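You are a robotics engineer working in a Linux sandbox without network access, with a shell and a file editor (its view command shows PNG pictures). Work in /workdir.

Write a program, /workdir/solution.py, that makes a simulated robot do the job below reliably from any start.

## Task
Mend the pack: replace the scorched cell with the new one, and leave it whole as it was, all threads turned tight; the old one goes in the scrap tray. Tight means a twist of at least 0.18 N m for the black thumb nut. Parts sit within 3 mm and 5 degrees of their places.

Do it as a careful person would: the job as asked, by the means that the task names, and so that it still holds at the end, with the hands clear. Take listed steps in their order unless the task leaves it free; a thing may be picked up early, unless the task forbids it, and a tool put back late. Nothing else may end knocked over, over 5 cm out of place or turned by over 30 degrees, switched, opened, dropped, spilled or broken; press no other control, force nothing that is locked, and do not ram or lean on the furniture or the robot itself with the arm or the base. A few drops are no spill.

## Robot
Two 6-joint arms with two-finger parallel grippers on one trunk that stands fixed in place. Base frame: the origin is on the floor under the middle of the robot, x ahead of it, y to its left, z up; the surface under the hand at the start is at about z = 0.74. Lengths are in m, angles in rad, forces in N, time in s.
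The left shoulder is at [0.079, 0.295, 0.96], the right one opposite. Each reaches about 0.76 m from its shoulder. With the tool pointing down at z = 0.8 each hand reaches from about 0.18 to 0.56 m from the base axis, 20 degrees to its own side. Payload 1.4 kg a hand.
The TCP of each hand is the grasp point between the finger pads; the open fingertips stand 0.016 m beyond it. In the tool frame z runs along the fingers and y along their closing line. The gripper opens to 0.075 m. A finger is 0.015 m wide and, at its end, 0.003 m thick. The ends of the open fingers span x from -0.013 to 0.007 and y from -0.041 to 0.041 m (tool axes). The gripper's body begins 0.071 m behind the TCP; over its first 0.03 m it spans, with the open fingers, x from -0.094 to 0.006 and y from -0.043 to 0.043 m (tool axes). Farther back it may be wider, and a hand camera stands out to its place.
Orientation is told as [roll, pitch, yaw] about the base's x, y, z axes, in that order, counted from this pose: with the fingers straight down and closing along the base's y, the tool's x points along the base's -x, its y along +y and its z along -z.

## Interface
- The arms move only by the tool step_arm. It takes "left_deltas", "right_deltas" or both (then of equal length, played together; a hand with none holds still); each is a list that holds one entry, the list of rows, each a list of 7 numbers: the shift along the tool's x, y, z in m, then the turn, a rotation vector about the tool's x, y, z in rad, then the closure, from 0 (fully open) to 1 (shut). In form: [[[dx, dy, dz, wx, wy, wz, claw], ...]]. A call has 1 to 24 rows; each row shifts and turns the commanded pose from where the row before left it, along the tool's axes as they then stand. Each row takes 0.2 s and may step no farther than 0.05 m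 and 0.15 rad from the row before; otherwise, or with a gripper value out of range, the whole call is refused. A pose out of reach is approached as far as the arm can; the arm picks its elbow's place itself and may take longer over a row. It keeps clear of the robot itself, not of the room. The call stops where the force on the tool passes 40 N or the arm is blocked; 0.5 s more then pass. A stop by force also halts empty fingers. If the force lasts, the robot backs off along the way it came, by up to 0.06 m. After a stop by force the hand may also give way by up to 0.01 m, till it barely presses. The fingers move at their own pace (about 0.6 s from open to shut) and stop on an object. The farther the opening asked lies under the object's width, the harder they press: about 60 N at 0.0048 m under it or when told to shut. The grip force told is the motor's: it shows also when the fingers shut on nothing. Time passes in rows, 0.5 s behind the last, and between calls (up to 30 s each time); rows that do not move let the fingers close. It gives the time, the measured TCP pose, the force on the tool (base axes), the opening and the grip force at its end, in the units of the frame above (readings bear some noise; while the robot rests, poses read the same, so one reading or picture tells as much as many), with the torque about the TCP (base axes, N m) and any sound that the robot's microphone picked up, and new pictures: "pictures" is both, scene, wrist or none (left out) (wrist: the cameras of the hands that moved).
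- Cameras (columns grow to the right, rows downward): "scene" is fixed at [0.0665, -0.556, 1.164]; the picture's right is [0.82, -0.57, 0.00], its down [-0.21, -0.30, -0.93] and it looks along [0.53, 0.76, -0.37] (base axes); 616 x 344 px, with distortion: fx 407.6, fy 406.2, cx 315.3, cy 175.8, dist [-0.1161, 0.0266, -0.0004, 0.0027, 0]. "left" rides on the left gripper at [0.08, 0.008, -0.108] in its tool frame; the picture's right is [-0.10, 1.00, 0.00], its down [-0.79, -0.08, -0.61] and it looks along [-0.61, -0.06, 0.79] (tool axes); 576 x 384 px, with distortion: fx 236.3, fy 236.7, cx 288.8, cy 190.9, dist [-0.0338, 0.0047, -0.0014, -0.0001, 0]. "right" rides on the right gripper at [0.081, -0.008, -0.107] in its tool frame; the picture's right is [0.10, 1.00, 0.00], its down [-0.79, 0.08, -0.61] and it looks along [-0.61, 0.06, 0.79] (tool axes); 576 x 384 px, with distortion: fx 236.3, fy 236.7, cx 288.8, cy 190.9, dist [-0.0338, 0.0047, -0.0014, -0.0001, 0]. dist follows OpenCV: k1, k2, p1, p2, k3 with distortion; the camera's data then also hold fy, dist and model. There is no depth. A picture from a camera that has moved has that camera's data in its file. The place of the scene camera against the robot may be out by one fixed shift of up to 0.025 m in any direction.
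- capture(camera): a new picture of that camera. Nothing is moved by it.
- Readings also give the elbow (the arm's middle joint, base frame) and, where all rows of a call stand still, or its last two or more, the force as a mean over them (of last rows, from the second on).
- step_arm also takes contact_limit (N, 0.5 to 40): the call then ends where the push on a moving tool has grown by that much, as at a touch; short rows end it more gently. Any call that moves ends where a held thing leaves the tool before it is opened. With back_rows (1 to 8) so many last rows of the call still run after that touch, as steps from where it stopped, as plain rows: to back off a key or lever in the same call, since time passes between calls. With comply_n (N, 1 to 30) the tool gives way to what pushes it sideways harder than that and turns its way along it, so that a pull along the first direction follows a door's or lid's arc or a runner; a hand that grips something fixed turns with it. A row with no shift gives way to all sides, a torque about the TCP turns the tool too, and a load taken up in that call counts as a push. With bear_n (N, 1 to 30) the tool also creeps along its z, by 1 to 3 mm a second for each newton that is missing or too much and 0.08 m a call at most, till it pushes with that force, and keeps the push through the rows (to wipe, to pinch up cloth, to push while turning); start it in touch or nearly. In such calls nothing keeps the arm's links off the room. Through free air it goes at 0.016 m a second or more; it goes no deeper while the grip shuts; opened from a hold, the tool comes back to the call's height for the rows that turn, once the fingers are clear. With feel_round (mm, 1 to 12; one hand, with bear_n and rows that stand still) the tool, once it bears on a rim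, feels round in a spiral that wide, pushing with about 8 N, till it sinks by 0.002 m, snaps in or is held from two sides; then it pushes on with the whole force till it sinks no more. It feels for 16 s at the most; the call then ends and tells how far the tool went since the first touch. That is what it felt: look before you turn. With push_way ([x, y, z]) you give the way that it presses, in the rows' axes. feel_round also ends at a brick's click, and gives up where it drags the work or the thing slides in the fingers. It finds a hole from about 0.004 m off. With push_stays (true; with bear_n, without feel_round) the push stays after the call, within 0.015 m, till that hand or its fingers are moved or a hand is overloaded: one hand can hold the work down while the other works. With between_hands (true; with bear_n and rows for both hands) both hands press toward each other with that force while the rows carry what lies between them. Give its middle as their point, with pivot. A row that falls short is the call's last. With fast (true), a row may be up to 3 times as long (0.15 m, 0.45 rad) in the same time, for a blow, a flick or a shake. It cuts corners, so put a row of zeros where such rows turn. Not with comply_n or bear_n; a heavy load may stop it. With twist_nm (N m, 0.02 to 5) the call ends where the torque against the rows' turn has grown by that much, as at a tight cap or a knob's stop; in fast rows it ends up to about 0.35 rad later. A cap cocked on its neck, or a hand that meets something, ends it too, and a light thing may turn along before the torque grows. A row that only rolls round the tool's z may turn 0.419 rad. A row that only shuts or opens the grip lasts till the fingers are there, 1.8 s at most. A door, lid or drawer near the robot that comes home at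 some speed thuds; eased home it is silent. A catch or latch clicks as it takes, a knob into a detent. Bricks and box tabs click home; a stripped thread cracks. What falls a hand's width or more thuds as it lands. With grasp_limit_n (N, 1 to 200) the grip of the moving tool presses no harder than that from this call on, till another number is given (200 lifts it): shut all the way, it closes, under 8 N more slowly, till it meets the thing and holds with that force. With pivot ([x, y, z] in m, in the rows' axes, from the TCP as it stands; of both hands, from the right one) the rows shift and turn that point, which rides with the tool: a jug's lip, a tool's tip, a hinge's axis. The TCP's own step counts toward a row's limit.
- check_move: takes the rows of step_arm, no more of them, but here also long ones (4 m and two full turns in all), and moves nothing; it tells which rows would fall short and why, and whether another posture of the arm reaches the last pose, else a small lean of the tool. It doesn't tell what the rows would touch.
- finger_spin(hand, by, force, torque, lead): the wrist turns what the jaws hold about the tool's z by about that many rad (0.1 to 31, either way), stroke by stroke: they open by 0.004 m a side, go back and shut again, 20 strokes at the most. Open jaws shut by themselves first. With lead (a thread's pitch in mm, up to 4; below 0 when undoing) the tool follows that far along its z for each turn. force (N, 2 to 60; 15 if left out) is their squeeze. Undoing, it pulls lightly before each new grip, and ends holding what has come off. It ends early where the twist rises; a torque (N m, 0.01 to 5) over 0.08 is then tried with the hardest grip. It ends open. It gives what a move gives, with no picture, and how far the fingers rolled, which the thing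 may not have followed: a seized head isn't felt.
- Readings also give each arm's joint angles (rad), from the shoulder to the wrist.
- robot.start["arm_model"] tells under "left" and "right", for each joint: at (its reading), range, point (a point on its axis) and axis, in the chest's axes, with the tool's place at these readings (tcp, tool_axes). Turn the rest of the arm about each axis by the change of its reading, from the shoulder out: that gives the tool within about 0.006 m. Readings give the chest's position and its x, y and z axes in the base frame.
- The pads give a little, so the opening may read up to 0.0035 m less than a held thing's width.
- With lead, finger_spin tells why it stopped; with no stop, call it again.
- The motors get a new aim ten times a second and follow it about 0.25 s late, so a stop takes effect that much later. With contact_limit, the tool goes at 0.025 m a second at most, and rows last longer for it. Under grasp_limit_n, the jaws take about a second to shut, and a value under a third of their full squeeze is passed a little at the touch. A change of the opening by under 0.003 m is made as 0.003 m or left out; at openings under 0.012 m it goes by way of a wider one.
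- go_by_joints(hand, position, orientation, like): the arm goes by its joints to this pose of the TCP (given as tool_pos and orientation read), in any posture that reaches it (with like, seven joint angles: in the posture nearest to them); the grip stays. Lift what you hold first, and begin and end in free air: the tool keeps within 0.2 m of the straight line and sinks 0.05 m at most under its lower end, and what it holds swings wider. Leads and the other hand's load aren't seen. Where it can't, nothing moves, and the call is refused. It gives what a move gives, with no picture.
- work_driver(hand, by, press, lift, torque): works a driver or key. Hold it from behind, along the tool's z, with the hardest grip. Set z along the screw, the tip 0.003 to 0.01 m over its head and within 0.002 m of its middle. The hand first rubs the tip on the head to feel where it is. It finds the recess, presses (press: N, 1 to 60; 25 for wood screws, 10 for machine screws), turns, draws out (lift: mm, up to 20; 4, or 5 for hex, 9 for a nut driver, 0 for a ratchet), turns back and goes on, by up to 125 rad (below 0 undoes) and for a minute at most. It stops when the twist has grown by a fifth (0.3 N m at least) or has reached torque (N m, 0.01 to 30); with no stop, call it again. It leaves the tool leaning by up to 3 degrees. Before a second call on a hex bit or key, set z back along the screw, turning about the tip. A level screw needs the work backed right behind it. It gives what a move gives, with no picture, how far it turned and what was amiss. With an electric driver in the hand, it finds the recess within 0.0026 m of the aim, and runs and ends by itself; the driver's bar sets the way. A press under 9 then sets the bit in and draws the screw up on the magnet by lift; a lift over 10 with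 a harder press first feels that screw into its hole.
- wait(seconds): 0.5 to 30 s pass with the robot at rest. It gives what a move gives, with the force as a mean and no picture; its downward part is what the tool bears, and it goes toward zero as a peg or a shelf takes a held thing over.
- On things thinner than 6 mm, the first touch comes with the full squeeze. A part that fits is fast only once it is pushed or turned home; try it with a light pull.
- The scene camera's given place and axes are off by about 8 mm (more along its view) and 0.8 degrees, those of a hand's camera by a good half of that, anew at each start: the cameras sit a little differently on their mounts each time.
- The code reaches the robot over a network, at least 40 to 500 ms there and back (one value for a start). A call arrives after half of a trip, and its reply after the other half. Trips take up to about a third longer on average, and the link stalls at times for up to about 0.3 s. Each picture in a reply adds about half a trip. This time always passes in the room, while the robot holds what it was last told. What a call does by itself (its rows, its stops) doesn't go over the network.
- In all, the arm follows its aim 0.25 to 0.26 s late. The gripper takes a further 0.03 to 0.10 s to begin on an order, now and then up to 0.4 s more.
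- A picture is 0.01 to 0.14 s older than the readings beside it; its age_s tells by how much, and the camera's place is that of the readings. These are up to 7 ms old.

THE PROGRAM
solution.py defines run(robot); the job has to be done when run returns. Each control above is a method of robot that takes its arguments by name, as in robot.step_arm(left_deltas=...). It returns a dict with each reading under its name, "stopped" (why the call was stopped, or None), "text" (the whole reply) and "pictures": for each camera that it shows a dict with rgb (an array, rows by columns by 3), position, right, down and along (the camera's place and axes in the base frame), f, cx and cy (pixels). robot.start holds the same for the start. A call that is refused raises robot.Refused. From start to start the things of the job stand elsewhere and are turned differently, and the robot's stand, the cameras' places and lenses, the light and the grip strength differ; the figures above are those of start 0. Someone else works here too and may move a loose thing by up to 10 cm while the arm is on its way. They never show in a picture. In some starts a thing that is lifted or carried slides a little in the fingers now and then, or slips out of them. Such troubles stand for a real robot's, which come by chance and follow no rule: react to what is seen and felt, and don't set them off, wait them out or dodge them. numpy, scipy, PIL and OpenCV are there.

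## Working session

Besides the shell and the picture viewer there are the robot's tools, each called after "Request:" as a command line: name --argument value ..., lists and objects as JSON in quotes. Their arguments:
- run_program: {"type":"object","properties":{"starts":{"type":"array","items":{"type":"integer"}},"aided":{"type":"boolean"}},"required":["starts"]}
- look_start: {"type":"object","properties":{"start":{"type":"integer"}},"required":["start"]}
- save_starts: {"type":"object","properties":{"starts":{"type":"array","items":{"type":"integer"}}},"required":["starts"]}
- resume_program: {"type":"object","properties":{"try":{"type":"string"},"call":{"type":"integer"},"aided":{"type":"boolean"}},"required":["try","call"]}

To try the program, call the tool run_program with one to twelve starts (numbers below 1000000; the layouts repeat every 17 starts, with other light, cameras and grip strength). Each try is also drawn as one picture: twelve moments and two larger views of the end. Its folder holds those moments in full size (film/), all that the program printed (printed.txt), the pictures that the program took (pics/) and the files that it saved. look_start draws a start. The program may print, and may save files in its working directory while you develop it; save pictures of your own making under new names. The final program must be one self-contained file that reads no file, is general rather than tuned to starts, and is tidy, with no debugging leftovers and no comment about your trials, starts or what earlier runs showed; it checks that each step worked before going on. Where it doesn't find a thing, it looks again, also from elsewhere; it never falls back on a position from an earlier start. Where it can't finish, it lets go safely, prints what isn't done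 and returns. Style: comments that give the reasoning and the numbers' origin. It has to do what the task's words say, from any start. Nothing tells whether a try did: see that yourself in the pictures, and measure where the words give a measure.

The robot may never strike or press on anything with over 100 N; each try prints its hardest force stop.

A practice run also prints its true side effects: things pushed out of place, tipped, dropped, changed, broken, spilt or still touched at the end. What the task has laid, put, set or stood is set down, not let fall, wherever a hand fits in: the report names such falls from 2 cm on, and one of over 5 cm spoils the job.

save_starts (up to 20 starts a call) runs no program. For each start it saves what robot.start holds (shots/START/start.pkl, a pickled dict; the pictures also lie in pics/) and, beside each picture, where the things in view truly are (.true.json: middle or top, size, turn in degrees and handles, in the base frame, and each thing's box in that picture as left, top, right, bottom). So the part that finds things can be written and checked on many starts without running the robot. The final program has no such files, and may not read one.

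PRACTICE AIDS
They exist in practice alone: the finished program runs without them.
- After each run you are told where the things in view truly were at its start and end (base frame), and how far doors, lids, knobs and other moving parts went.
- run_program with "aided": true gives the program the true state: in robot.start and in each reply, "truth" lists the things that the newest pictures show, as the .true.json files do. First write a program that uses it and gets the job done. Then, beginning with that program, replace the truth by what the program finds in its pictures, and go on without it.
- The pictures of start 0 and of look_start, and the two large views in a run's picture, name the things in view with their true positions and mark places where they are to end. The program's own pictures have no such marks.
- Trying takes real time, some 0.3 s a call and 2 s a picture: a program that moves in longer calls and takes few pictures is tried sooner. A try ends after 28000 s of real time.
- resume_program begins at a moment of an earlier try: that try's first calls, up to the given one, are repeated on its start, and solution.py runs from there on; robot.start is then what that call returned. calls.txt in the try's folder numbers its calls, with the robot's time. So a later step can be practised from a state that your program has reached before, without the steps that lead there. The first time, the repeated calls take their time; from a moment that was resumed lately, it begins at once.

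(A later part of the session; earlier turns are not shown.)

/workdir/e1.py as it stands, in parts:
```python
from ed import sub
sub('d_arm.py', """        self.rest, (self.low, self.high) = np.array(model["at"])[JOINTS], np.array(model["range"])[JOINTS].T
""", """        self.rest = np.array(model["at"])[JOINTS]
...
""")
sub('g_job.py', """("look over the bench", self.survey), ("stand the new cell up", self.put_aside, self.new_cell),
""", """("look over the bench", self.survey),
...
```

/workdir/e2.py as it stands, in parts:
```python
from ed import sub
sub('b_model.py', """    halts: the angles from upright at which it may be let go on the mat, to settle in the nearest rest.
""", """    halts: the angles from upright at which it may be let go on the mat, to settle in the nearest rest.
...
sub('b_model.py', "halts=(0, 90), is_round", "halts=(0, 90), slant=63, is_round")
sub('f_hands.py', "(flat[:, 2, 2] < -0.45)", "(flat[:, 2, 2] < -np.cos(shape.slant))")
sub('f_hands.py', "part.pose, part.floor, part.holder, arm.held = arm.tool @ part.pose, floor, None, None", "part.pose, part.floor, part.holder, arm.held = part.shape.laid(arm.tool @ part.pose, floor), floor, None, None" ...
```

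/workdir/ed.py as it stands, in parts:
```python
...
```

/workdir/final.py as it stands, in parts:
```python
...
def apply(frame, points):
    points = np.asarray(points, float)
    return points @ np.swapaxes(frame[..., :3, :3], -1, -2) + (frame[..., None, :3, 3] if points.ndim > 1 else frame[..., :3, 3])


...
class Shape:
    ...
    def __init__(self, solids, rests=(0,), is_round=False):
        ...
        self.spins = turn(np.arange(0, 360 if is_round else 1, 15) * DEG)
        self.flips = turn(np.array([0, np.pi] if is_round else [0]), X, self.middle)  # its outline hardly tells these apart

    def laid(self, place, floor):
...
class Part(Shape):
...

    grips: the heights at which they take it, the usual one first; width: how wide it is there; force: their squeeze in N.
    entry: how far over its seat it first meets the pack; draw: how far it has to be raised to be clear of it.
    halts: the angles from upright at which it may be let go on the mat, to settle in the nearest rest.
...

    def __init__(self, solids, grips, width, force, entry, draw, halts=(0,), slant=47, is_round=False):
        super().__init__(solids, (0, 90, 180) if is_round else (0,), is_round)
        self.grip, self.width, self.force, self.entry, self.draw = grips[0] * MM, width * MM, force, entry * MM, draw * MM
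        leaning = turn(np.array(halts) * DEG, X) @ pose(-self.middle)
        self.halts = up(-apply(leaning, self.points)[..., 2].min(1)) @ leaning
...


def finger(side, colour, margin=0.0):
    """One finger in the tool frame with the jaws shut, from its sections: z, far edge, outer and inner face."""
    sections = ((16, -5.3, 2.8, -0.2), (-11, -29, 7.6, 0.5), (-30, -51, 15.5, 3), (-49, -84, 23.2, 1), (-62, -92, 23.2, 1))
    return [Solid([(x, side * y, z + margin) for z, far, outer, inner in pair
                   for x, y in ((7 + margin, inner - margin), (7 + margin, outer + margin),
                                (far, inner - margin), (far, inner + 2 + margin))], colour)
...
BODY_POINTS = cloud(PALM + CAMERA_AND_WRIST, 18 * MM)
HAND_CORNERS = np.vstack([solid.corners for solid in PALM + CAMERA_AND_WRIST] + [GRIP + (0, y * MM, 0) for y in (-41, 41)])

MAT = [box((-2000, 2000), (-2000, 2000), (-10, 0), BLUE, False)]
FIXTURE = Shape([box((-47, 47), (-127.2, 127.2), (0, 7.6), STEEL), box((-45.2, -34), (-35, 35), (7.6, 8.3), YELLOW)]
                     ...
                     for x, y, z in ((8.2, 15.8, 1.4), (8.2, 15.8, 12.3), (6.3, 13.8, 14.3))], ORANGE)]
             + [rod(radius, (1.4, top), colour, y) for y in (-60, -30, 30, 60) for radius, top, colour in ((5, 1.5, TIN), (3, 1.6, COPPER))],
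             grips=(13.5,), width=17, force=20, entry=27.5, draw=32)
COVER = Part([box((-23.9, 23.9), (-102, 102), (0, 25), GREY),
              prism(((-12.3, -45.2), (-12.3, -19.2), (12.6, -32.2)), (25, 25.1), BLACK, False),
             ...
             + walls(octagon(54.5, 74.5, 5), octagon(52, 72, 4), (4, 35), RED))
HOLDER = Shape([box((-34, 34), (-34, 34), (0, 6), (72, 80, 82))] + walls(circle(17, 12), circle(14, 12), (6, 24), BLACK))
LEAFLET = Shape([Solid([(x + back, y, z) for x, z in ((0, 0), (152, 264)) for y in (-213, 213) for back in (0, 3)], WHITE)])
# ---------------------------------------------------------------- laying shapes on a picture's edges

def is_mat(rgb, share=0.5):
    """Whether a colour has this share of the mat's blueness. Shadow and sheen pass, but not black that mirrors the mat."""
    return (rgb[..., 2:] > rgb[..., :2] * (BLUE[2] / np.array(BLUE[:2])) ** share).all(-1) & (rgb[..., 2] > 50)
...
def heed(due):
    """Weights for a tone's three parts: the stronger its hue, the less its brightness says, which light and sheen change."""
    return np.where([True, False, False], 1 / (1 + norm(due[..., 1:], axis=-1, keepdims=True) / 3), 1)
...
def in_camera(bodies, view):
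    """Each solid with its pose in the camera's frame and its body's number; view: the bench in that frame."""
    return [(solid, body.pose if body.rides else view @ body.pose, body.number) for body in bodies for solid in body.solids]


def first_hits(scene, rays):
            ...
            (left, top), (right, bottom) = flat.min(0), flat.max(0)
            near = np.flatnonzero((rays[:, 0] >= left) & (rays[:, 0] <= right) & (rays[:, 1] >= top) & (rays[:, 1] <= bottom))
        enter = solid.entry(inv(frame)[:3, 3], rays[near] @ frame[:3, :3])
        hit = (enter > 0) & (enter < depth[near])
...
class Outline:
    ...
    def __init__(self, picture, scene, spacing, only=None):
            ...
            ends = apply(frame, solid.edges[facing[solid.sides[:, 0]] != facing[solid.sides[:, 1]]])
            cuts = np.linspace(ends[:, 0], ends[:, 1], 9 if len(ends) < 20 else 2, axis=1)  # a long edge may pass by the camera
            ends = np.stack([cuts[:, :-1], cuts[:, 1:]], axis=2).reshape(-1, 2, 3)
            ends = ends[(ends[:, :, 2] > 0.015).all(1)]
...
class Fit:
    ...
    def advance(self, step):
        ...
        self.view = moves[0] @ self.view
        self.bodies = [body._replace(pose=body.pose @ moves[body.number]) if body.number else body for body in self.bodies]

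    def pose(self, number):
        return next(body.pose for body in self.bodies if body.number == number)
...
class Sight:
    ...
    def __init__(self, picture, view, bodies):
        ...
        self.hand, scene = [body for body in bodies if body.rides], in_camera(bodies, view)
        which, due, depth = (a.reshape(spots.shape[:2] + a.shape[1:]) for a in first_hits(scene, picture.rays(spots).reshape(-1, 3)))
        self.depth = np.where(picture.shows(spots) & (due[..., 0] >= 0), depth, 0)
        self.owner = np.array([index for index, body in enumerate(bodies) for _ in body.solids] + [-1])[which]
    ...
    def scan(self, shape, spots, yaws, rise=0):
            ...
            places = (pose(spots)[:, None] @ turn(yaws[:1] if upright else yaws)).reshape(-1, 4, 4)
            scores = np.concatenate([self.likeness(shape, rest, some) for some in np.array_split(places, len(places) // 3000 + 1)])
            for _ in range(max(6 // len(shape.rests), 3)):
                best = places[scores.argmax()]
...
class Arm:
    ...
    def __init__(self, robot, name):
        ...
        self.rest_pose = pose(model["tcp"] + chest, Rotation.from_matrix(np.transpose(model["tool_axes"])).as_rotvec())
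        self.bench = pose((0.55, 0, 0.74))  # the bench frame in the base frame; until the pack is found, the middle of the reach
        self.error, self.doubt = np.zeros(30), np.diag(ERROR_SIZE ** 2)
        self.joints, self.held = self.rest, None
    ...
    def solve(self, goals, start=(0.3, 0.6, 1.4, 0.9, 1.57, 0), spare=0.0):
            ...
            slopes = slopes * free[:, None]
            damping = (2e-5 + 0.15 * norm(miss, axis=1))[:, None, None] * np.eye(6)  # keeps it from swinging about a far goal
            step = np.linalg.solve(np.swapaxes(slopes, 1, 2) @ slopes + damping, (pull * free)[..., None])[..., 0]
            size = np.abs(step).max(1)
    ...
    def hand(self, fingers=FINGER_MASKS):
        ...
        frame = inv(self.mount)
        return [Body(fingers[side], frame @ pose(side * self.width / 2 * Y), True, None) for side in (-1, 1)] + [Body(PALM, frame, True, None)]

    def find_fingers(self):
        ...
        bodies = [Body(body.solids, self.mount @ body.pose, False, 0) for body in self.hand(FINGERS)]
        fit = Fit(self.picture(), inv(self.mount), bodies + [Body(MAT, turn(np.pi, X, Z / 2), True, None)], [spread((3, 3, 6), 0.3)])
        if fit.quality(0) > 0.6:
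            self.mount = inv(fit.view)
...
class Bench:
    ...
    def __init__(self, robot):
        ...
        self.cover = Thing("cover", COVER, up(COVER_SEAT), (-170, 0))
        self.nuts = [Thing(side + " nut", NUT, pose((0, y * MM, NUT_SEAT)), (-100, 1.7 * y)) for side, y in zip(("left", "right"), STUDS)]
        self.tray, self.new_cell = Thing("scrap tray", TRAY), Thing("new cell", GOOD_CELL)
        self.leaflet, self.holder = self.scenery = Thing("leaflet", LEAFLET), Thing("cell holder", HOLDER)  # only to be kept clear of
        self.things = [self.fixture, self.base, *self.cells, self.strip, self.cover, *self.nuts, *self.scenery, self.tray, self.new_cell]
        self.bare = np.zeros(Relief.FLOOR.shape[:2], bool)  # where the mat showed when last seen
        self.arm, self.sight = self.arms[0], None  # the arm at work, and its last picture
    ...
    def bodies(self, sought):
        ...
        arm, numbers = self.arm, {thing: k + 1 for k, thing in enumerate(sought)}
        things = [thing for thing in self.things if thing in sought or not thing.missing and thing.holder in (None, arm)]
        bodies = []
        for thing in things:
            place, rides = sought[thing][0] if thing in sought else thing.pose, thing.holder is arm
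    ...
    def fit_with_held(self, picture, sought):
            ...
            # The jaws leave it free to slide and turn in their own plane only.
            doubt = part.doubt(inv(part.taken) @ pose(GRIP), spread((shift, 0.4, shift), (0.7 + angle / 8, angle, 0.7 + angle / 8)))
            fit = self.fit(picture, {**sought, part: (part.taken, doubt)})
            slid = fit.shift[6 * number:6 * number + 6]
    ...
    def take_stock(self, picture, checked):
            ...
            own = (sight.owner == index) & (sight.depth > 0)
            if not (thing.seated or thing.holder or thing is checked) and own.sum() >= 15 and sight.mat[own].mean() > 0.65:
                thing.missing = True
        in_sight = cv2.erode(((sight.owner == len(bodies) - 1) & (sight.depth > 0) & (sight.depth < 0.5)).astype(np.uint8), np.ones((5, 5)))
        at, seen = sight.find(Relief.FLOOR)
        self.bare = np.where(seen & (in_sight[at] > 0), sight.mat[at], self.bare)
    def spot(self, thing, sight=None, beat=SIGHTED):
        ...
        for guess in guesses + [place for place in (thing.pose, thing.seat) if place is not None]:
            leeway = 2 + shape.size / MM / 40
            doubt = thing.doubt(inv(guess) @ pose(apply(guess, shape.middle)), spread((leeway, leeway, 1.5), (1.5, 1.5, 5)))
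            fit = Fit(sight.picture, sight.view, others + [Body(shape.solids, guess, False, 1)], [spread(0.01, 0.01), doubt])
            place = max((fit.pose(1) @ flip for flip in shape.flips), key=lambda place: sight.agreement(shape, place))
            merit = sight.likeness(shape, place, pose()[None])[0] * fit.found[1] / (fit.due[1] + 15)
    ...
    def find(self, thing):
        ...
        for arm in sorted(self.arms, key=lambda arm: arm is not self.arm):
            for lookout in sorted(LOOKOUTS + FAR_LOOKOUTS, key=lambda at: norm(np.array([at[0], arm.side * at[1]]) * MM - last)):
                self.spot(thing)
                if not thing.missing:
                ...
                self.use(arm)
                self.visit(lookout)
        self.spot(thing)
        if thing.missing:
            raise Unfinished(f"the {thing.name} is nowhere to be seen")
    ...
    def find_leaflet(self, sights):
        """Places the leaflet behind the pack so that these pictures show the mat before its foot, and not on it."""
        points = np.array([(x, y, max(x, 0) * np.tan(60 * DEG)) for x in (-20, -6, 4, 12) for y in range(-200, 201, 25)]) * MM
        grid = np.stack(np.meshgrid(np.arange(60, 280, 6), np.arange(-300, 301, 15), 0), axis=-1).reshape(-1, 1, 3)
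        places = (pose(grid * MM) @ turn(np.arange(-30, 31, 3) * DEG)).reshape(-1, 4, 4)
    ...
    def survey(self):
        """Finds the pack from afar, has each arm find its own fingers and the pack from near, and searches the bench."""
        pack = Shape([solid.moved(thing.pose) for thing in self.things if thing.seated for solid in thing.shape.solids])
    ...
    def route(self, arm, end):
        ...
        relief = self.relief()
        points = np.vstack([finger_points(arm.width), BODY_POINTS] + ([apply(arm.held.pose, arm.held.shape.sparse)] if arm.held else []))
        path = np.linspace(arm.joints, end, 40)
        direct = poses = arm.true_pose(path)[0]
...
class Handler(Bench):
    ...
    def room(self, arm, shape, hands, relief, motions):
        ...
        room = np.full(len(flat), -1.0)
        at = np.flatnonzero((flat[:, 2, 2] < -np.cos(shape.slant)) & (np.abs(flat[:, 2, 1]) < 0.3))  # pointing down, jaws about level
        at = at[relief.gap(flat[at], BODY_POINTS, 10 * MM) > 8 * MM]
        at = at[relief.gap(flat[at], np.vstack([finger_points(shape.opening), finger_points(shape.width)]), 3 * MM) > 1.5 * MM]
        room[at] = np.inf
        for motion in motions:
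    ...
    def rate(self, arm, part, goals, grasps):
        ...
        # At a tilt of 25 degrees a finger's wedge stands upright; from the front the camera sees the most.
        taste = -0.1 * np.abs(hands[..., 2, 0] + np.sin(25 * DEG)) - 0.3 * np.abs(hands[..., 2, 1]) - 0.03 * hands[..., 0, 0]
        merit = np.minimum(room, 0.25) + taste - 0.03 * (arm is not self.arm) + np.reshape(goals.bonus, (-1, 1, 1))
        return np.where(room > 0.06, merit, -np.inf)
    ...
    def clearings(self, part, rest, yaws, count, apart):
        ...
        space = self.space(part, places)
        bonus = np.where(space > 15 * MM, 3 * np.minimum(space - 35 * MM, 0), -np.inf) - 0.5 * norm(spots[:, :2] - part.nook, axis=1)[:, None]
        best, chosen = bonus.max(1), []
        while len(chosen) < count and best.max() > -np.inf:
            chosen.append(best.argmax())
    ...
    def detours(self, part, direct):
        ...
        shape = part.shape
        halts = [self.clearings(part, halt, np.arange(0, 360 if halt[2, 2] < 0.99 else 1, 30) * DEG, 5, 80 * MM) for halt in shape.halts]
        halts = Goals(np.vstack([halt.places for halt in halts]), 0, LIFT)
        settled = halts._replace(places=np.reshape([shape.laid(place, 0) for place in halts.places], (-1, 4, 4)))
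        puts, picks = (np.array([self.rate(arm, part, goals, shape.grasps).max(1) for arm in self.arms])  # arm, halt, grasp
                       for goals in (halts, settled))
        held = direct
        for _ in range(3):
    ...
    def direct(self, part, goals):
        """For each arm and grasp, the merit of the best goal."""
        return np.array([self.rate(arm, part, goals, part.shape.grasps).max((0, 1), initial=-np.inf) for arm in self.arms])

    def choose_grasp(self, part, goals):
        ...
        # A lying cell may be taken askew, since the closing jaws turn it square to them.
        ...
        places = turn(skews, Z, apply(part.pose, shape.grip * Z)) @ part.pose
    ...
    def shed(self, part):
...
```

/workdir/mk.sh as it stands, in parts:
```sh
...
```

```bash
cd /workdir; cp -r src src_027; cat > tidy1.py <<'E'
from ed import sub
sub('a_head.py','''    return points @ np.swapaxes(frame[..., :3, :3], -1, -2) + (frame[..., None, :3, 3] if points.ndim > 1 else frame[..., :3, 3])
''','''    shift = frame[..., None, :3, 3] if points.ndim > 1 else frame[..., :3, 3]
    return points @ np.swapaxes(frame[..., :3, :3], -1, -2) + shift
''')
sub('b_model.py','''        self.flips = turn(np.array([0, np.pi] if is_round else [0]), X, self.middle)  # its outline hardly tells these apart
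''','''        # Its outline hardly tells these apart.
        self.flips = turn(np.array([0, np.pi] if is_round else [0]), X, self.middle)
''')
sub('b_model.py','''    grips: the heights at which they take it, the usual one first; width: how wide it is there; force: their squeeze in N.
''','''    grips: the heights at which they take it, the usual one first; width: how wide it is there.
    force: their squeeze in N, as gentle as the part's handling allows.
''')
sub('b_model.py','''        self.grip, self.width, self.force, self.entry, self.draw = grips[0] * MM, width * MM, force, entry * MM, draw * MM
''','''        self.grip, self.width, self.force = grips[0] * MM, width * MM, force
        self.entry, self.draw = entry * MM, draw * MM
''')
sub('b_model.py','''    sections = ((16, -5.3, 2.8, -0.2), (-11, -29, 7.6, 0.5), (-30, -51, 15.5, 3), (-49, -84, 23.2, 1), (-62, -92, 23.2, 1))
''','''    sections = ((16, -5.3, 2.8, -0.2), (-11, -29, 7.6, 0.5), (-30, -51, 15.5, 3),
                (-49, -84, 23.2, 1), (-62, -92, 23.2, 1))
''')
sub('b_model.py','''HAND_CORNERS = np.vstack([solid.corners for solid in PALM + CAMERA_AND_WRIST] + [GRIP + (0, y * MM, 0) for y in (-41, 41)])
''','''HAND_CORNERS = np.vstack([solid.corners for solid in PALM + CAMERA_AND_WRIST]
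                         + [GRIP + (0, y * MM, 0) for y in (-41, 41)])
''')
sub('b_model.py','''             + [rod(radius, (1.4, top), colour, y) for y in (-60, -30, 30, 60) for radius, top, colour in ((5, 1.5, TIN), (3, 1.6, COPPER))],
''','''             + [rod(radius, (1.4, top), colour, y) for y in (-60, -30, 30, 60)
                for radius, top, colour in ((5, 1.5, TIN), (3, 1.6, COPPER))],
''')
sub('b_model.py','''HOLDER = Shape([box((-34, 34), (-34, 34), (0, 6), (72, 80, 82))] + walls(circle(17, 12), circle(14, 12), (6, 24), BLACK))
LEAFLET = Shape([Solid([(x + back, y, z) for x, z in ((0, 0), (152, 264)) for y in (-213, 213) for back in (0, 3)], WHITE)])''',
'''HOLDER = Shape([box((-34, 34), (-34, 34), (0, 6), (72, 80, 82))]
               + walls(circle(17, 12), circle(14, 12), (6, 24), BLACK))
LEAFLET = Shape([Solid([(x + back, y, z) for x, z in ((0, 0), (152, 264)) for y in (-213, 213) for back in (0, 3)],
                       WHITE)])''')
sub('c_edges.py','''    """Whether a colour has this share of the mat's blueness. Shadow and sheen pass, but not black that mirrors the mat."""''',
'''    """Whether a colour has this share of the mat's blueness: shadow and sheen do, black that mirrors it doesn't."""''')
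sub('c_edges.py','''    """Weights for a tone's three parts: the stronger its hue, the less its brightness says, which light and sheen change."""''',
'''    """Weights for a tone's three parts: the stronger its hue, the less counts its brightness, which sheen changes."""''')
sub('c_edges.py','''    return [(solid, body.pose if body.rides else view @ body.pose, body.number) for body in bodies for solid in body.solids]
''','''    return [(solid, body.pose if body.rides else view @ body.pose, body.number)
            for body in bodies for solid in body.solids]
''')
sub('c_edges.py','''            near = np.flatnonzero((rays[:, 0] >= left) & (rays[:, 0] <= right) & (rays[:, 1] >= top) & (rays[:, 1] <= bottom))
''','''            x, y = rays[:, 0], rays[:, 1]
            near = np.flatnonzero((x >= left) & (x <= right) & (y >= top) & (y <= bottom))
''')
sub('c_edges.py','''            cuts = np.linspace(ends[:, 0], ends[:, 1], 9 if len(ends) < 20 else 2, axis=1)  # a long edge may pass by the camera
''','''            # A long edge may pass by the camera, so it is cut into pieces.
            cuts = np.linspace(ends[:, 0], ends[:, 1], 9 if len(ends) < 20 else 2, axis=1)
''')
sub('c_edges.py','''        self.bodies = [body._replace(pose=body.pose @ moves[body.number]) if body.number else body for body in self.bodies]
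''','''        self.bodies = [body._replace(pose=body.pose @ moves[body.number]) if body.number else body
                       for body in self.bodies]
''')
sub('c_edges.py','''        which, due, depth = (a.reshape(spots.shape[:2] + a.shape[1:]) for a in first_hits(scene, picture.rays(spots).reshape(-1, 3)))
''','''        hits = first_hits(scene, picture.rays(spots).reshape(-1, 3))
        which, due, depth = (values.reshape(spots.shape[:2] + values.shape[1:]) for values in hits)
''')
sub('c_edges.py','''            scores = np.concatenate([self.likeness(shape, rest, some) for some in np.array_split(places, len(places) // 3000 + 1)])
''','''            batches = np.array_split(places, len(places) // 3000 + 1)
            scores = np.concatenate([self.likeness(shape, rest, batch) for batch in batches])
''')
sub('d_arm.py','''        self.bench = pose((0.55, 0, 0.74))  # the bench frame in the base frame; until the pack is found, the middle of the reach
''','''        # The bench frame in the base frame. Until the pack is found, it stands for the bench's top ahead of the robot.
        self.bench = pose((0.55, 0, 0.74))
''')
sub('d_arm.py','''            damping = (2e-5 + 0.15 * norm(miss, axis=1))[:, None, None] * np.eye(6)  # keeps it from swinging about a far goal
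''','''            # The damping keeps it from swinging about a far goal.
            damping = (2e-5 + 0.15 * norm(miss, axis=1))[:, None, None] * np.eye(6)
''')
sub('d_arm.py','''        return [Body(fingers[side], frame @ pose(side * self.width / 2 * Y), True, None) for side in (-1, 1)] + [Body(PALM, frame, True, None)]
''','''        jaws = [Body(fingers[side], frame @ pose(side * self.width / 2 * Y), True, None) for side in (-1, 1)]
        return jaws + [Body(PALM, frame, True, None)]
''')
sub('d_arm.py','''        fit = Fit(self.picture(), inv(self.mount), bodies + [Body(MAT, turn(np.pi, X, Z / 2), True, None)], [spread((3, 3, 6), 0.3)])
''','''        backdrop = Body(MAT, turn(np.pi, X, Z / 2), True, None)
        fit = Fit(self.picture(), inv(self.mount), bodies + [backdrop], [spread((3, 3, 6), 0.3)])
''')
sub('e_bench.py','''        self.nuts = [Thing(side + " nut", NUT, pose((0, y * MM, NUT_SEAT)), (-100, 1.7 * y)) for side, y in zip(("left", "right"), STUDS)]
''','''        self.nuts = [Thing(side + " nut", NUT, pose((0, y * MM, NUT_SEAT)), (-100, 1.7 * y))
                     for side, y in zip(("left", "right"), STUDS)]
''')
sub('e_bench.py','''        self.leaflet, self.holder = self.scenery = Thing("leaflet", LEAFLET), Thing("cell holder", HOLDER)  # only to be kept clear of
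        self.things = [self.fixture, self.base, *self.cells, self.strip, self.cover, *self.nuts, *self.scenery, self.tray, self.new_cell]
''','''        self.leaflet, self.holder = Thing("leaflet", LEAFLET), Thing("cell holder", HOLDER)
        self.scenery = self.leaflet, self.holder  # only to be kept clear of
        self.things = [self.fixture, self.base, *self.cells, self.strip, self.cover, *self.nuts,
                       *self.scenery, self.tray, self.new_cell]
''')
sub('e_bench.py','''        things = [thing for thing in self.things if thing in sought or not thing.missing and thing.holder in (None, arm)]
''','''        things = [thing for thing in self.things
                  if thing in sought or not thing.missing and thing.holder in (None, arm)]
''')
sub('e_bench.py','''            doubt = part.doubt(inv(part.taken) @ pose(GRIP), spread((shift, 0.4, shift), (0.7 + angle / 8, angle, 0.7 + angle / 8)))
''','''            leeway = spread((shift, 0.4, shift), (0.7 + angle / 8, angle, 0.7 + angle / 8))
            doubt = part.doubt(inv(part.taken) @ pose(GRIP), leeway)
''')
sub('e_bench.py','''            if not (thing.seated or thing.holder or thing is checked) and own.sum() >= 15 and sight.mat[own].mean() > 0.65:
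                thing.missing = True
        in_sight = cv2.erode(((sight.owner == len(bodies) - 1) & (sight.depth > 0) & (sight.depth < 0.5)).astype(np.uint8), np.ones((5, 5)))
''','''            loose = not (thing.seated or thing.holder or thing is checked)
            if loose and own.sum() >= 15 and sight.mat[own].mean() > 0.65:
                thing.missing = True
        near_mat = (sight.owner == len(bodies) - 1) & (sight.depth > 0) & (sight.depth < 0.5)
        in_sight = cv2.erode(near_mat.astype(np.uint8), np.ones((5, 5)))
''')
sub('e_bench.py','''            leeway = 2 + shape.size / MM / 40
            doubt = thing.doubt(inv(guess) @ pose(apply(guess, shape.middle)), spread((leeway, leeway, 1.5), (1.5, 1.5, 5)))
            fit = Fit(sight.picture, sight.view, others + [Body(shape.solids, guess, False, 1)], [spread(0.01, 0.01), doubt])
''','''            shift = 2 + shape.size / MM / 40
            leeway = spread((shift, shift, 1.5), (1.5, 1.5, 5))
            doubts = [spread(0.01, 0.01), thing.doubt(inv(guess) @ pose(apply(guess, shape.middle)), leeway)]
            fit = Fit(sight.picture, sight.view, others + [Body(shape.solids, guess, False, 1)], doubts)
''')
sub('e_bench.py','''            for lookout in sorted(LOOKOUTS + FAR_LOOKOUTS, key=lambda at: norm(np.array([at[0], arm.side * at[1]]) * MM - last)):
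''','''            mirrored = last * [1, arm.side] / MM
            for lookout in sorted(LOOKOUTS + FAR_LOOKOUTS, key=lambda at: norm(at[:2] - mirrored)):
''')
sub('e_bench.py','''        points = np.array([(x, y, max(x, 0) * np.tan(60 * DEG)) for x in (-20, -6, 4, 12) for y in range(-200, 201, 25)]) * MM
''','''        slope = np.tan(60 * DEG)
        points = np.array([(x, y, max(x, 0) * slope) for x in (-20, -6, 4, 12) for y in range(-200, 201, 25)]) * MM
''')
sub('e_bench.py','''        """Finds the pack from afar, has each arm find its own fingers and the pack from near, and searches the bench."""''',
'''        """Finds the pack from afar, has each arm find its fingers and the pack from near, and searches the bench."""''')
sub('e_bench.py','''        points = np.vstack([finger_points(arm.width), BODY_POINTS] + ([apply(arm.held.pose, arm.held.shape.sparse)] if arm.held else []))
''','''        load = [apply(arm.held.pose, arm.held.shape.sparse)] if arm.held else []
        points = np.vstack([finger_points(arm.width), BODY_POINTS, *load])
''')
sub('f_hands.py','''        at = np.flatnonzero((flat[:, 2, 2] < -np.cos(shape.slant)) & (np.abs(flat[:, 2, 1]) < 0.3))  # pointing down, jaws about level
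        at = at[relief.gap(flat[at], BODY_POINTS, 10 * MM) > 8 * MM]
        at = at[relief.gap(flat[at], np.vstack([finger_points(shape.opening), finger_points(shape.width)]), 3 * MM) > 1.5 * MM]
''','''        fingers = np.vstack([finger_points(shape.opening), finger_points(shape.width)])
        # The hand has to point down, with its jaws about level.
        at = np.flatnonzero((flat[:, 2, 2] < -np.cos(shape.slant)) & (np.abs(flat[:, 2, 1]) < 0.3))
        at = at[relief.gap(flat[at], BODY_POINTS, 10 * MM) > 8 * MM]
        at = at[relief.gap(flat[at], fingers, 3 * MM) > 1.5 * MM]
''')
sub('f_hands.py','''        taste = -0.1 * np.abs(hands[..., 2, 0] + np.sin(25 * DEG)) - 0.3 * np.abs(hands[..., 2, 1]) - 0.03 * hands[..., 0, 0]
''','''        tilt, roll, facing = hands[..., 2, 0] + np.sin(25 * DEG), hands[..., 2, 1], hands[..., 0, 0]
        taste = -0.1 * np.abs(tilt) - 0.3 * np.abs(roll) - 0.03 * facing
''')
sub('f_hands.py','''        bonus = np.where(space > 15 * MM, 3 * np.minimum(space - 35 * MM, 0), -np.inf) - 0.5 * norm(spots[:, :2] - part.nook, axis=1)[:, None]
''','''        bonus = np.where(space > 15 * MM, 3 * np.minimum(space - 35 * MM, 0), -np.inf)
        bonus = bonus - 0.5 * norm(spots[:, :2] - part.nook, axis=1)[:, None]
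''')
sub('f_hands.py','''        halts = [self.clearings(part, halt, np.arange(0, 360 if halt[2, 2] < 0.99 else 1, 30) * DEG, 5, 80 * MM) for halt in shape.halts]
''','''        yaws = np.arange(0, 360, 30) * DEG
        halts = [self.clearings(part, halt, yaws if halt[2, 2] < 0.99 else yaws[:1], 5, 80 * MM)
                 for halt in shape.halts]
''')
sub('f_hands.py','''        puts, picks = (np.array([self.rate(arm, part, goals, shape.grasps).max(1) for arm in self.arms])  # arm, halt, grasp
                       for goals in (halts, settled))
''','''        puts, picks = (np.array([self.rate(arm, part, goals, shape.grasps).max(1) for arm in self.arms])
                       for goals in (halts, settled))  # by arm, halt and grasp
''')
sub('f_hands.py','''        return np.array([self.rate(arm, part, goals, part.shape.grasps).max((0, 1), initial=-np.inf) for arm in self.arms])
''','''        merits = np.array([self.rate(arm, part, goals, part.shape.grasps) for arm in self.arms])
        return merits.max((1, 2), initial=-np.inf)
''')
sub('f_hands.py','''        skews = np.arange(-30, 31, 10) * DEG if shape.width * 2 < shape.size and abs(part.pose[2, 2]) < 0.5 else np.zeros(1)
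''','''        lying = shape.width * 2 < shape.size and abs(part.pose[2, 2]) < 0.5
        skews = np.arange(-30, 31, 10) * DEG if lying else np.zeros(1)
''')
sub('f_hands.py','''        picks = np.array([self.rate(arm, part, here, shape.grasps) for arm in self.arms])  # arm, skew, spin, grasp
''','''        picks = np.array([self.rate(arm, part, here, shape.grasps) for arm in self.arms])  # by arm, skew, spin, grasp
''')
sub('f_hands.py','''        for height in (28 * MM, 0):  # at the first, the fingertips are just above the part
            arm.move(up(height) @ part.pose @ grasp)
            self.watch(part, 1.5, 1.5)
            arm.settle(part.pose @ grasp if height == 0 else up(height) @ part.pose @ grasp, [GRIP], 2.5 * MM if height else 1 * MM)
''','''        for height, within in ((28 * MM, 2.5 * MM), (0, 1 * MM)):  # at the first, the fingertips are just above it
            arm.move(up(height) @ part.pose @ grasp)
            self.watch(part, 1.5, 1.5)
            arm.settle(up(height) @ part.pose @ grasp, [GRIP], within)
''')
sub('f_hands.py','''        """Notes that the jaws, at this pose, have shut on the part, which centres it and sets it square between them."""''',
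'''        """Notes that the jaws, at this pose, have shut on the part, which sets it square and midway between them."""''')
sub('f_hands.py','''        """The last resort for a part that sits badly in the jaws: it is let go where it, or a finger, touches the mat."""''',
'''        """The last resort for a part that sits badly in the jaws: it is let go where it or a finger meets the mat."""''')
sub('f_hands.py','''            if self.lower(place, shape.entry - np.arange(0, 10, 1.5) * MM) and self.height_over(goal) < shape.entry - 4 * MM:
''','''            freely = self.lower(place, shape.entry - np.arange(0, 10, 1.5) * MM)
            if freely and self.height_over(goal) < shape.entry - 4 * MM:
''')
sub('g_job.py','''        goal = self.fetch(nut, Goals(tip[None], 0, np.vstack([up([0, NUT.draw]), turn(np.array([-45, -90]) * DEG, Z, stud)])))
''','''        motions = np.vstack([up([0, NUT.draw]), turn(np.array([-45, -90]) * DEG, Z, stud)])
        goal = self.fetch(nut, Goals(tip[None], 0, motions))
''')
sub('g_job.py','''            self.visit(lookout)
            odds = np.array([self.sight.agreement(SCORCHED_CELL, cell.pose) - self.sight.agreement(GOOD_CELL, cell.pose) for cell in self.cells])
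''','''            sight = self.visit(lookout)
            odds = np.array([sight.agreement(SCORCHED_CELL, cell.pose) - sight.agreement(GOOD_CELL, cell.pose)
                             for cell in self.cells])
''')
E
python3 tidy1.py; sh mk.sh; awk 'length>120{print FILENAME":"FNR": "$0}' src/*.py; wc -l final.py; cat t20.py | head -60
```

```text
1832 final.py
from snap import *
from snap import _p,_hand
run=glob.glob(f'runs/{sys.argv[1]}*')[0]; S=snaps(run); ims=[]
for n in map(int,sys.argv[2:]):
    job,pic=restore(run,S[n-1]); arm=job.arm
    view,doubt,_=arm.view()
    pack=[so.moved(t.pose) for t in job.things if t.seated and t is not job.fixture for so in t.shape.solids]
    bodies=[Body(FIXTURE.solids,pose(),False,0),Body(pack,pose(),False,1)]+arm.hand()+[Body(MAT,pose(),False,None)]
    best=None
    for a in (0,4,-4,8):
        b=[bodies[0],bodies[1]._replace(pose=turn(a*DEG,Y,(0,0,.01)))]+bodies[2:]
        f=Fit(pic,view,b,[doubt,spread((1.5,1,2),(1,3,0.5))])
        if best is None or f.found.sum()>best.found.sum(): best=f
    f=best; print(n,_hand(arm.tool),f.found,f.due,'view',f.shift[:3]/MM,f.shift[3:6]/DEG,'pack',_p(f.pose(1)))
    ims.append(label(cv2.getRectSubPix(draw(pic,f.view,f.bodies,2),(600,440),(576,220)),n))
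save('a',ims,2)
```

```bash
cd /workdir; export OMP_NUM_THREADS=1 OPENBLAS_NUM_THREADS=1; python3 - <<'E'
from ed import sub
sub('g_job.py','''            except Mishap as mishap:
                print(f"While trying to {what}: {mishap}.")''','''            except (Mishap, np.linalg.LinAlgError) as mishap:  # a fit that breaks down calls for a new picture too
                print(f"While trying to {what}: {mishap}.")''')
E
sh mk.sh; timeout 550 python3 fake.py 5 "seed=3, slip=0.002, mover=0.02" 2>&1 | tail -20
```

```text
The pack is mended.
start 5 clock 1416 real 169 pictures 142 []
[('old', '[-20.4 -229.8 4.0 | 0.0 0.0 45.0]', 0), ('contact strip', '[0.0 0.0 77.0 | 0.0 0.0 0.0]', 0), ('cover', '[0.0 0.0 71.0 | 0.0 0.0 0.0]', 0), ('left nut', '[0.0 87.0 96.0 | 0.0 0.0 0.0]', np.float64(0.4)), ('right nut', '[0.0 -87.0 96.0 | 0.0 0.0 0.0]', np.float64(0.39)), ('new cell', '[0.0 -30.0 12.0 | 0.0 0.0 0.0]', 0)]
```

Request:
run_program --starts '[204,205,208,209,210,211,215,220]' --aided false

```text
start 204: the program ran to its end; ended at 1877 s after 940 calls; force stops 0; side effects: none; picture: runs/028_start204/film.png
truly, at the start (base frame, m): green cell middle [0.54, 0.16, 0.784], turned -90.0 degrees; green cell middle [0.54, 0.13, 0.784], turned -90.0 degrees; green cell middle [0.54, 0.1, 0.784], turned -90.0 degrees; green cell middle [0.54, 0.04, 0.784], turned -90.0 degrees; pack cover middle [0.54, 0.1, 0.824], turned -90.0 degrees; black thumb nut middle [0.54, 0.187, 0.844], turned -90.0 degrees; black thumb nut middle [0.54, 0.013, 0.844], turned -90.0 degrees; scorched cell middle [0.54, 0.07, 0.784], turned -90.0 degrees; scrap top [0.54, -0.17, 0.744], turned -90.0 degrees; scrap tray middle [0.54, -0.17, 0.757], turned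 -90.0 degrees; five-cell pack base middle [0.54, 0.1, 0.797], turned -90.0 degrees
truly, at the end (base frame, m): green cell middle [0.54, 0.161, 0.784], turned -90.0 degrees; green cell middle [0.54, 0.131, 0.784], turned -90.0 degrees; green cell middle [0.54, 0.1, 0.784], turned -90.0 degrees; new cell middle [0.54, 0.071, 0.784], turned 102.0 degrees; green cell middle [0.54, 0.04, 0.784], turned -90.0 degrees; pack cover middle [0.541, 0.1, 0.823], turned -90.0 degrees; black thumb nut middle [0.54, 0.187, 0.844], turned -165.0 degrees; black thumb nut middle [0.54, 0.013, 0.844], turned -161.0 degrees; scorched cell middle [0.539, -0.17, 0.776], turned -30.0 degrees; scrap top [0.54, -0.17, 0.744], turned -90.0 degrees
While trying to put in the cover: the left arm was stopped: stopped in row 5 (left hand): the held thing left the tool; the commanded pose is now the measured one.
While trying to put in the cover: the cover slipped out of the fingers.
The pack is mended.

start 205: the program ran to its end; ended at 1589 s after 842 calls; force stops 0; side effects: none; picture: runs/028_start205/film.png
truly, at the start (base frame, m): green cell middle [0.49, 0.16, 0.784], turned -90.0 degrees; green cell middle [0.49, 0.13, 0.784], turned -90.0 degrees; green cell middle [0.49, 0.1, 0.784], turned -90.0 degrees; new cell middle [0.45, 0.266, 0.772], turned 69.0 degrees; green cell middle [0.49, 0.04, 0.784], turned -90.0 degrees; pack cover middle [0.49, 0.1, 0.824], turned -90.0 degrees; black thumb nut middle [0.49, 0.187, 0.844], turned -90.0 degrees; black thumb nut middle [0.49, 0.013, 0.844], turned -90.0 degrees; scorched cell middle [0.49, 0.07, 0.784], turned -90.0 degrees; scrap top [0.49, -0.17, 0.744], turned -90.0 degrees; scrap tray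 middle [0.49, -0.17, 0.757], turned -90.0 degrees; five-cell pack base middle [0.49, 0.1, 0.797], turned -90.0 degrees
truly, at the end (base frame, m): green cell middle [0.49, 0.16, 0.784], turned -90.0 degrees; green cell middle [0.49, 0.13, 0.784], turned -90.0 degrees; green cell middle [0.49, 0.1, 0.784], turned -90.0 degrees; new cell middle [0.49, 0.07, 0.784], turned -28.0 degrees; green cell middle [0.49, 0.04, 0.784], turned -90.0 degrees; pack cover middle [0.491, 0.101, 0.824], turned -90.0 degrees; black thumb nut middle [0.49, 0.187, 0.844], turned -26.0 degrees; black thumb nut middle [0.49, 0.013, 0.844], turned -110.0 degrees; scorched cell middle [0.491, -0.171, 0.776], turned -166.0 degrees; scrap top [0.49, -0.17, 0.744], turned -90.0 degrees
While trying to screw on the left nut: the left nut isn't where it was.
The pack is mended.

start 208: the program ran to its end; ended at 1612 s after 834 calls; force stops 0; side effects: none; picture: runs/028_start208/film.png
truly, at the start (base frame, m): green cell middle [0.49, 0.11, 0.784], turned -90.0 degrees; green cell middle [0.49, 0.08, 0.784], turned -90.0 degrees; green cell middle [0.49, 0.05, 0.784], turned -90.0 degrees; new cell middle [0.395, 0.258, 0.772], turned -83.0 degrees; green cell middle [0.49, -0.01, 0.784], turned -90.0 degrees; pack cover middle [0.49, 0.05, 0.824], turned -90.0 degrees; black thumb nut middle [0.49, 0.137, 0.844], turned -90.0 degrees; black thumb nut middle [0.49, -0.037, 0.844], turned -90.0 degrees; scorched cell middle [0.49, 0.02, 0.784], turned -90.0 degrees; scrap top [0.49, -0.22, 0.744], turned -90.0 degrees; five-cell pack base middle [0.49, 0.05, 0.797], turned -90.0 degrees; scrap tray middle [0.49, -0.22, 0.757], turned -90.0 degrees
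truly, at the end (base frame, m): green cell middle [0.49, 0.11, 0.784], turned -90.0 degrees; green cell middle [0.49, 0.08, 0.784], turned -90.0 degrees; green cell middle [0.49, 0.05, 0.784], turned -90.0 degrees; new cell middle [0.49, 0.02, 0.784], turned -173.0 degrees; green cell middle [0.489, -0.01, 0.784], turned -91.0 degrees; pack cover middle [0.491, 0.051, 0.824], turned -90.0 degrees; black thumb nut middle [0.49, 0.137, 0.844], turned -35.0 degrees; black thumb nut middle [0.49, -0.037, 0.844], turned 160.0 degrees; scorched cell middle [0.491, -0.22, 0.776], turned -166.0 degrees; scrap top [0.49, -0.22, 0.744], turned -90.0 degrees
The pack is mended.

start 209: the program ran to its end; ended at 2043 s after 909 calls; force stops 0; side effects: none; picture: runs/028_start209/film.png
truly, at the start (base frame, m): green cell middle [0.54, 0.26, 0.784], turned -90.0 degrees; green cell middle [0.54, 0.23, 0.784], turned -90.0 degrees; green cell middle [0.54, 0.2, 0.784], turned -90.0 degrees; new cell middle [0.635, 0.29, 0.753], turned -89.0 degrees; green cell middle [0.54, 0.14, 0.784], turned -90.0 degrees; pack cover middle [0.54, 0.2, 0.824], turned -90.0 degrees; black thumb nut middle [0.54, 0.287, 0.844], turned -90.0 degrees; black thumb nut middle [0.54, 0.113, 0.844], turned -90.0 degrees; scorched cell middle [0.54, 0.17, 0.784], turned -90.0 degrees; scrap top [0.54, -0.07, 0.744], turned -90.0 degrees; five-cell pack base middle [0.54, 0.2, 0.797], turned -90.0 degrees; scrap tray middle [0.54, -0.07, 0.757], turned -90.0 degrees
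truly, at the end (base frame, m): green cell middle [0.54, 0.26, 0.784], turned -90.0 degrees; green cell middle [0.54, 0.23, 0.784], turned -90.0 degrees; green cell middle [0.54, 0.2, 0.784], turned -90.0 degrees; new cell middle [0.54, 0.171, 0.784], turned -167.0 degrees; green cell middle [0.54, 0.14, 0.784], turned -90.0 degrees; pack cover middle [0.541, 0.201, 0.824], turned -90.0 degrees; black thumb nut middle [0.54, 0.287, 0.844], turned -125.0 degrees; black thumb nut middle [0.54, 0.113, 0.844], turned -108.0 degrees; scorched cell middle [0.521, -0.029, 0.776], turned -29.0 degrees
While trying to put in the new cell: the new cell needs another grasp.
While trying to put in the new cell: the new cell isn't where it was.
The pack is mended.

start 210: the program ran to its end; ended at 1564 s after 796 calls; force stops 0; side effects: none; picture: runs/028_start210/film.png
truly, at the start (base frame, m): green cell middle [0.49, 0.16, 0.784], turned -90.0 degrees; green cell middle [0.49, 0.13, 0.784], turned -90.0 degrees; green cell middle [0.49, 0.1, 0.784], turned -90.0 degrees; new cell middle [0.468, 0.273, 0.772], turned 99.0 degrees; green cell middle [0.49, 0.04, 0.784], turned -90.0 degrees; pack cover middle [0.49, 0.1, 0.824], turned -90.0 degrees; black thumb nut middle [0.49, 0.187, 0.844], turned -90.0 degrees; black thumb nut middle [0.49, 0.013, 0.844], turned -90.0 degrees; scorched cell middle [0.49, 0.07, 0.784], turned -90.0 degrees; scrap top [0.49, -0.17, 0.744], turned -90.0 degrees; scrap tray middle [0.49, -0.17, 0.757], turned -90.0 degrees; five-cell pack base middle [0.49, 0.1, 0.797], turned -90.0 degrees
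truly, at the end (base frame, m): green cell middle [0.49, 0.16, 0.784], turned -90.0 degrees; green cell middle [0.49, 0.13, 0.784], turned -90.0 degrees; green cell middle [0.49, 0.1, 0.784], turned -90.0 degrees; new cell middle [0.49, 0.07, 0.784], turned 26.0 degrees; green cell middle [0.49, 0.039, 0.784], turned -90.0 degrees; pack cover middle [0.49, 0.101, 0.824], turned -90.0 degrees; black thumb nut middle [0.49, 0.187, 0.844], turned -109.0 degrees; black thumb nut middle [0.49, 0.013, 0.844], turned -96.0 degrees; scorched cell middle [0.491, -0.17, 0.776], turned -166.0 degrees; scrap top [0.49, -0.17, 0.744], turned -90.0 degrees
The pack is mended.

start 211: the program ran to its end; ended at 685 s after 305 calls; force stops 0; side effects: none; picture: runs/028_start211/film.png
truly, at the start (base frame, m): green cell middle [0.41, 0.141, 0.784], turned -45.0 degrees; green cell middle [0.431, 0.12, 0.784], turned -45.0 degrees; green cell middle [0.453, 0.099, 0.784], turned -45.0 degrees; new cell middle [0.368, 0.016, 0.772], turned -15.0 degrees; green cell middle [0.495, 0.056, 0.784], turned -45.0 degrees; pack cover middle [0.453, 0.099, 0.824], turned -45.0 degrees; black thumb nut middle [0.391, 0.16, 0.844], turned -45.0 degrees; black thumb nut middle [0.514, 0.037, 0.844], turned -45.0 degrees; scorched cell middle [0.474, 0.078, 0.784], turned -45.0 degrees; scrap top [0.643, -0.092, 0.744], turned -45.0 degrees; five-cell pack base middle [0.453, 0.099, 0.797], turned -45.0 degrees; leaflet middle [0.564, 0.259, 0.873], turned -47.0 degrees; scrap tray middle [0.643, -0.092, 0.757], turned -45.0 degrees
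truly, at the end (base frame, m): green cell middle [0.41, 0.141, 0.784], turned -45.0 degrees; green cell middle [0.431, 0.12, 0.784], turned -45.0 degrees; green cell middle [0.453, 0.098, 0.784], turned -45.0 degrees; new cell middle [0.368, 0.016, 0.772], turned -15.0 degrees; green cell middle [0.495, 0.056, 0.784], turned -45.0 degrees; contact strip middle [0.453, 0.099, 0.824], turned -45.0 degrees; pack cover middle [0.386, -0.101, 0.752], turned -45.0 degrees; black thumb nut middle [0.275, 0.133, 0.748], turned -107.0 degrees; black thumb nut middle [0.488, -0.079, 0.748], turned -36.0 degrees; scorched cell middle [0.474, 0.077, 0.784], turned -45.0 degrees; scrap top [0.643, -0.092, 0.744], turned -45.0 degrees
While trying to take off the contact strip: no grasp brings the contact strip to its place.
While trying to take off the contact strip: no grasp brings the contact strip to its place.
While trying to take off the contact strip: no grasp brings the contact strip to its place.
While trying to take off the contact strip: no grasp brings the contact strip to its place.
While trying to take off the contact strip: no grasp brings the contact strip to its place.
While trying to take off the contact strip: no grasp brings the contact strip to its place.
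While trying to take off the contact strip: no grasp brings the contact strip to its place.
While trying to take off the contact strip: no grasp brings the contact strip to its place.
Stopped, as it went wrong eight times. Not done: take off the contact strip; find the scorched cell; put the scorched cell in the tray; put in the new cell; put in the contact strip; put in the cover; screw on the right nut; screw on the left nut; make sure that the first nut is still tight.

start 215: the program ran to its end; ended at 1428 s after 765 calls; force stops 0; side effects: none; picture: runs/028_start215/film.png
truly, at the start (base frame, m): green cell middle [0.49, 0.21, 0.784], turned -90.0 degrees; green cell middle [0.49, 0.18, 0.784], turned -90.0 degrees; green cell middle [0.49, 0.15, 0.784], turned -90.0 degrees; new cell middle [0.567, 0.35, 0.772], turned -56.0 degrees; green cell middle [0.49, 0.09, 0.784], turned -90.0 degrees; pack cover middle [0.49, 0.15, 0.824], turned -90.0 degrees; black thumb nut middle [0.49, 0.237, 0.844], turned -90.0 degrees; black thumb nut middle [0.49, 0.063, 0.844], turned -90.0 degrees; scorched cell middle [0.49, 0.12, 0.784], turned -90.0 degrees; scrap top [0.49, -0.12, 0.744], turned -90.0 degrees; five-cell pack base middle [0.49, 0.15, 0.797], turned -90.0 degrees; scrap tray middle [0.49, -0.12, 0.757], turned -90.0 degrees
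truly, at the end (base frame, m): green cell middle [0.49, 0.21, 0.784], turned -90.0 degrees; green cell middle [0.49, 0.18, 0.784], turned -90.0 degrees; green cell middle [0.49, 0.15, 0.784], turned -90.0 degrees; new cell middle [0.49, 0.119, 0.784], turned -135.0 degrees; green cell middle [0.49, 0.089, 0.784], turned -90.0 degrees; pack cover middle [0.49, 0.15, 0.824], turned -90.0 degrees; black thumb nut middle [0.49, 0.237, 0.844], turned -125.0 degrees; black thumb nut middle [0.49, 0.063, 0.844], turned -96.0 degrees; scorched cell middle [0.472, -0.081, 0.776], turned -44.0 degrees; scrap top [0.49, -0.12, 0.744], turned -90.0 degrees
The pack is mended.

start 220: the program ran to its end; ended at 1376 s after 749 calls; force stops 0; side effects: none; picture: runs/028_start220/film.png
truly, at the start (base frame, m): green cell middle [0.49, 0.31, 0.784], turned -90.0 degrees; green cell middle [0.49, 0.28, 0.784], turned -90.0 degrees; green cell middle [0.49, 0.25, 0.784], turned -90.0 degrees; new cell middle [0.421, 0.403, 0.753], turned 41.0 degrees; green cell middle [0.49, 0.19, 0.784], turned -90.0 degrees; pack cover middle [0.49, 0.25, 0.824], turned -90.0 degrees; black thumb nut middle [0.49, 0.337, 0.844], turned -90.0 degrees; black thumb nut middle [0.49, 0.163, 0.844], turned -90.0 degrees; scorched cell middle [0.49, 0.22, 0.784], turned -90.0 degrees; scrap top [0.49, -0.02, 0.744], turned -90.0 degrees; five-cell pack base middle [0.49, 0.25, 0.797], turned -90.0 degrees; scrap tray middle [0.49, -0.02, 0.757], turned -90.0 degrees; leaflet middle [0.725, 0.28, 0.873], turned -105.0 degrees
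truly, at the end (base frame, m): pack cover middle [0.49, 0.249, 0.824], turned -90.0 degrees; black thumb nut middle [0.49, 0.337, 0.844], turned -119.0 degrees; black thumb nut middle [0.49, 0.163, 0.844], turned -114.0 degrees; scorched cell middle [0.471, 0.0, 0.776], turned 0.0 degrees; scrap top [0.49, -0.02, 0.744], turned -90.0 degrees; five-cell pack base middle [0.49, 0.25, 0.797], turned -90.0 degrees
The pack is mended.
```

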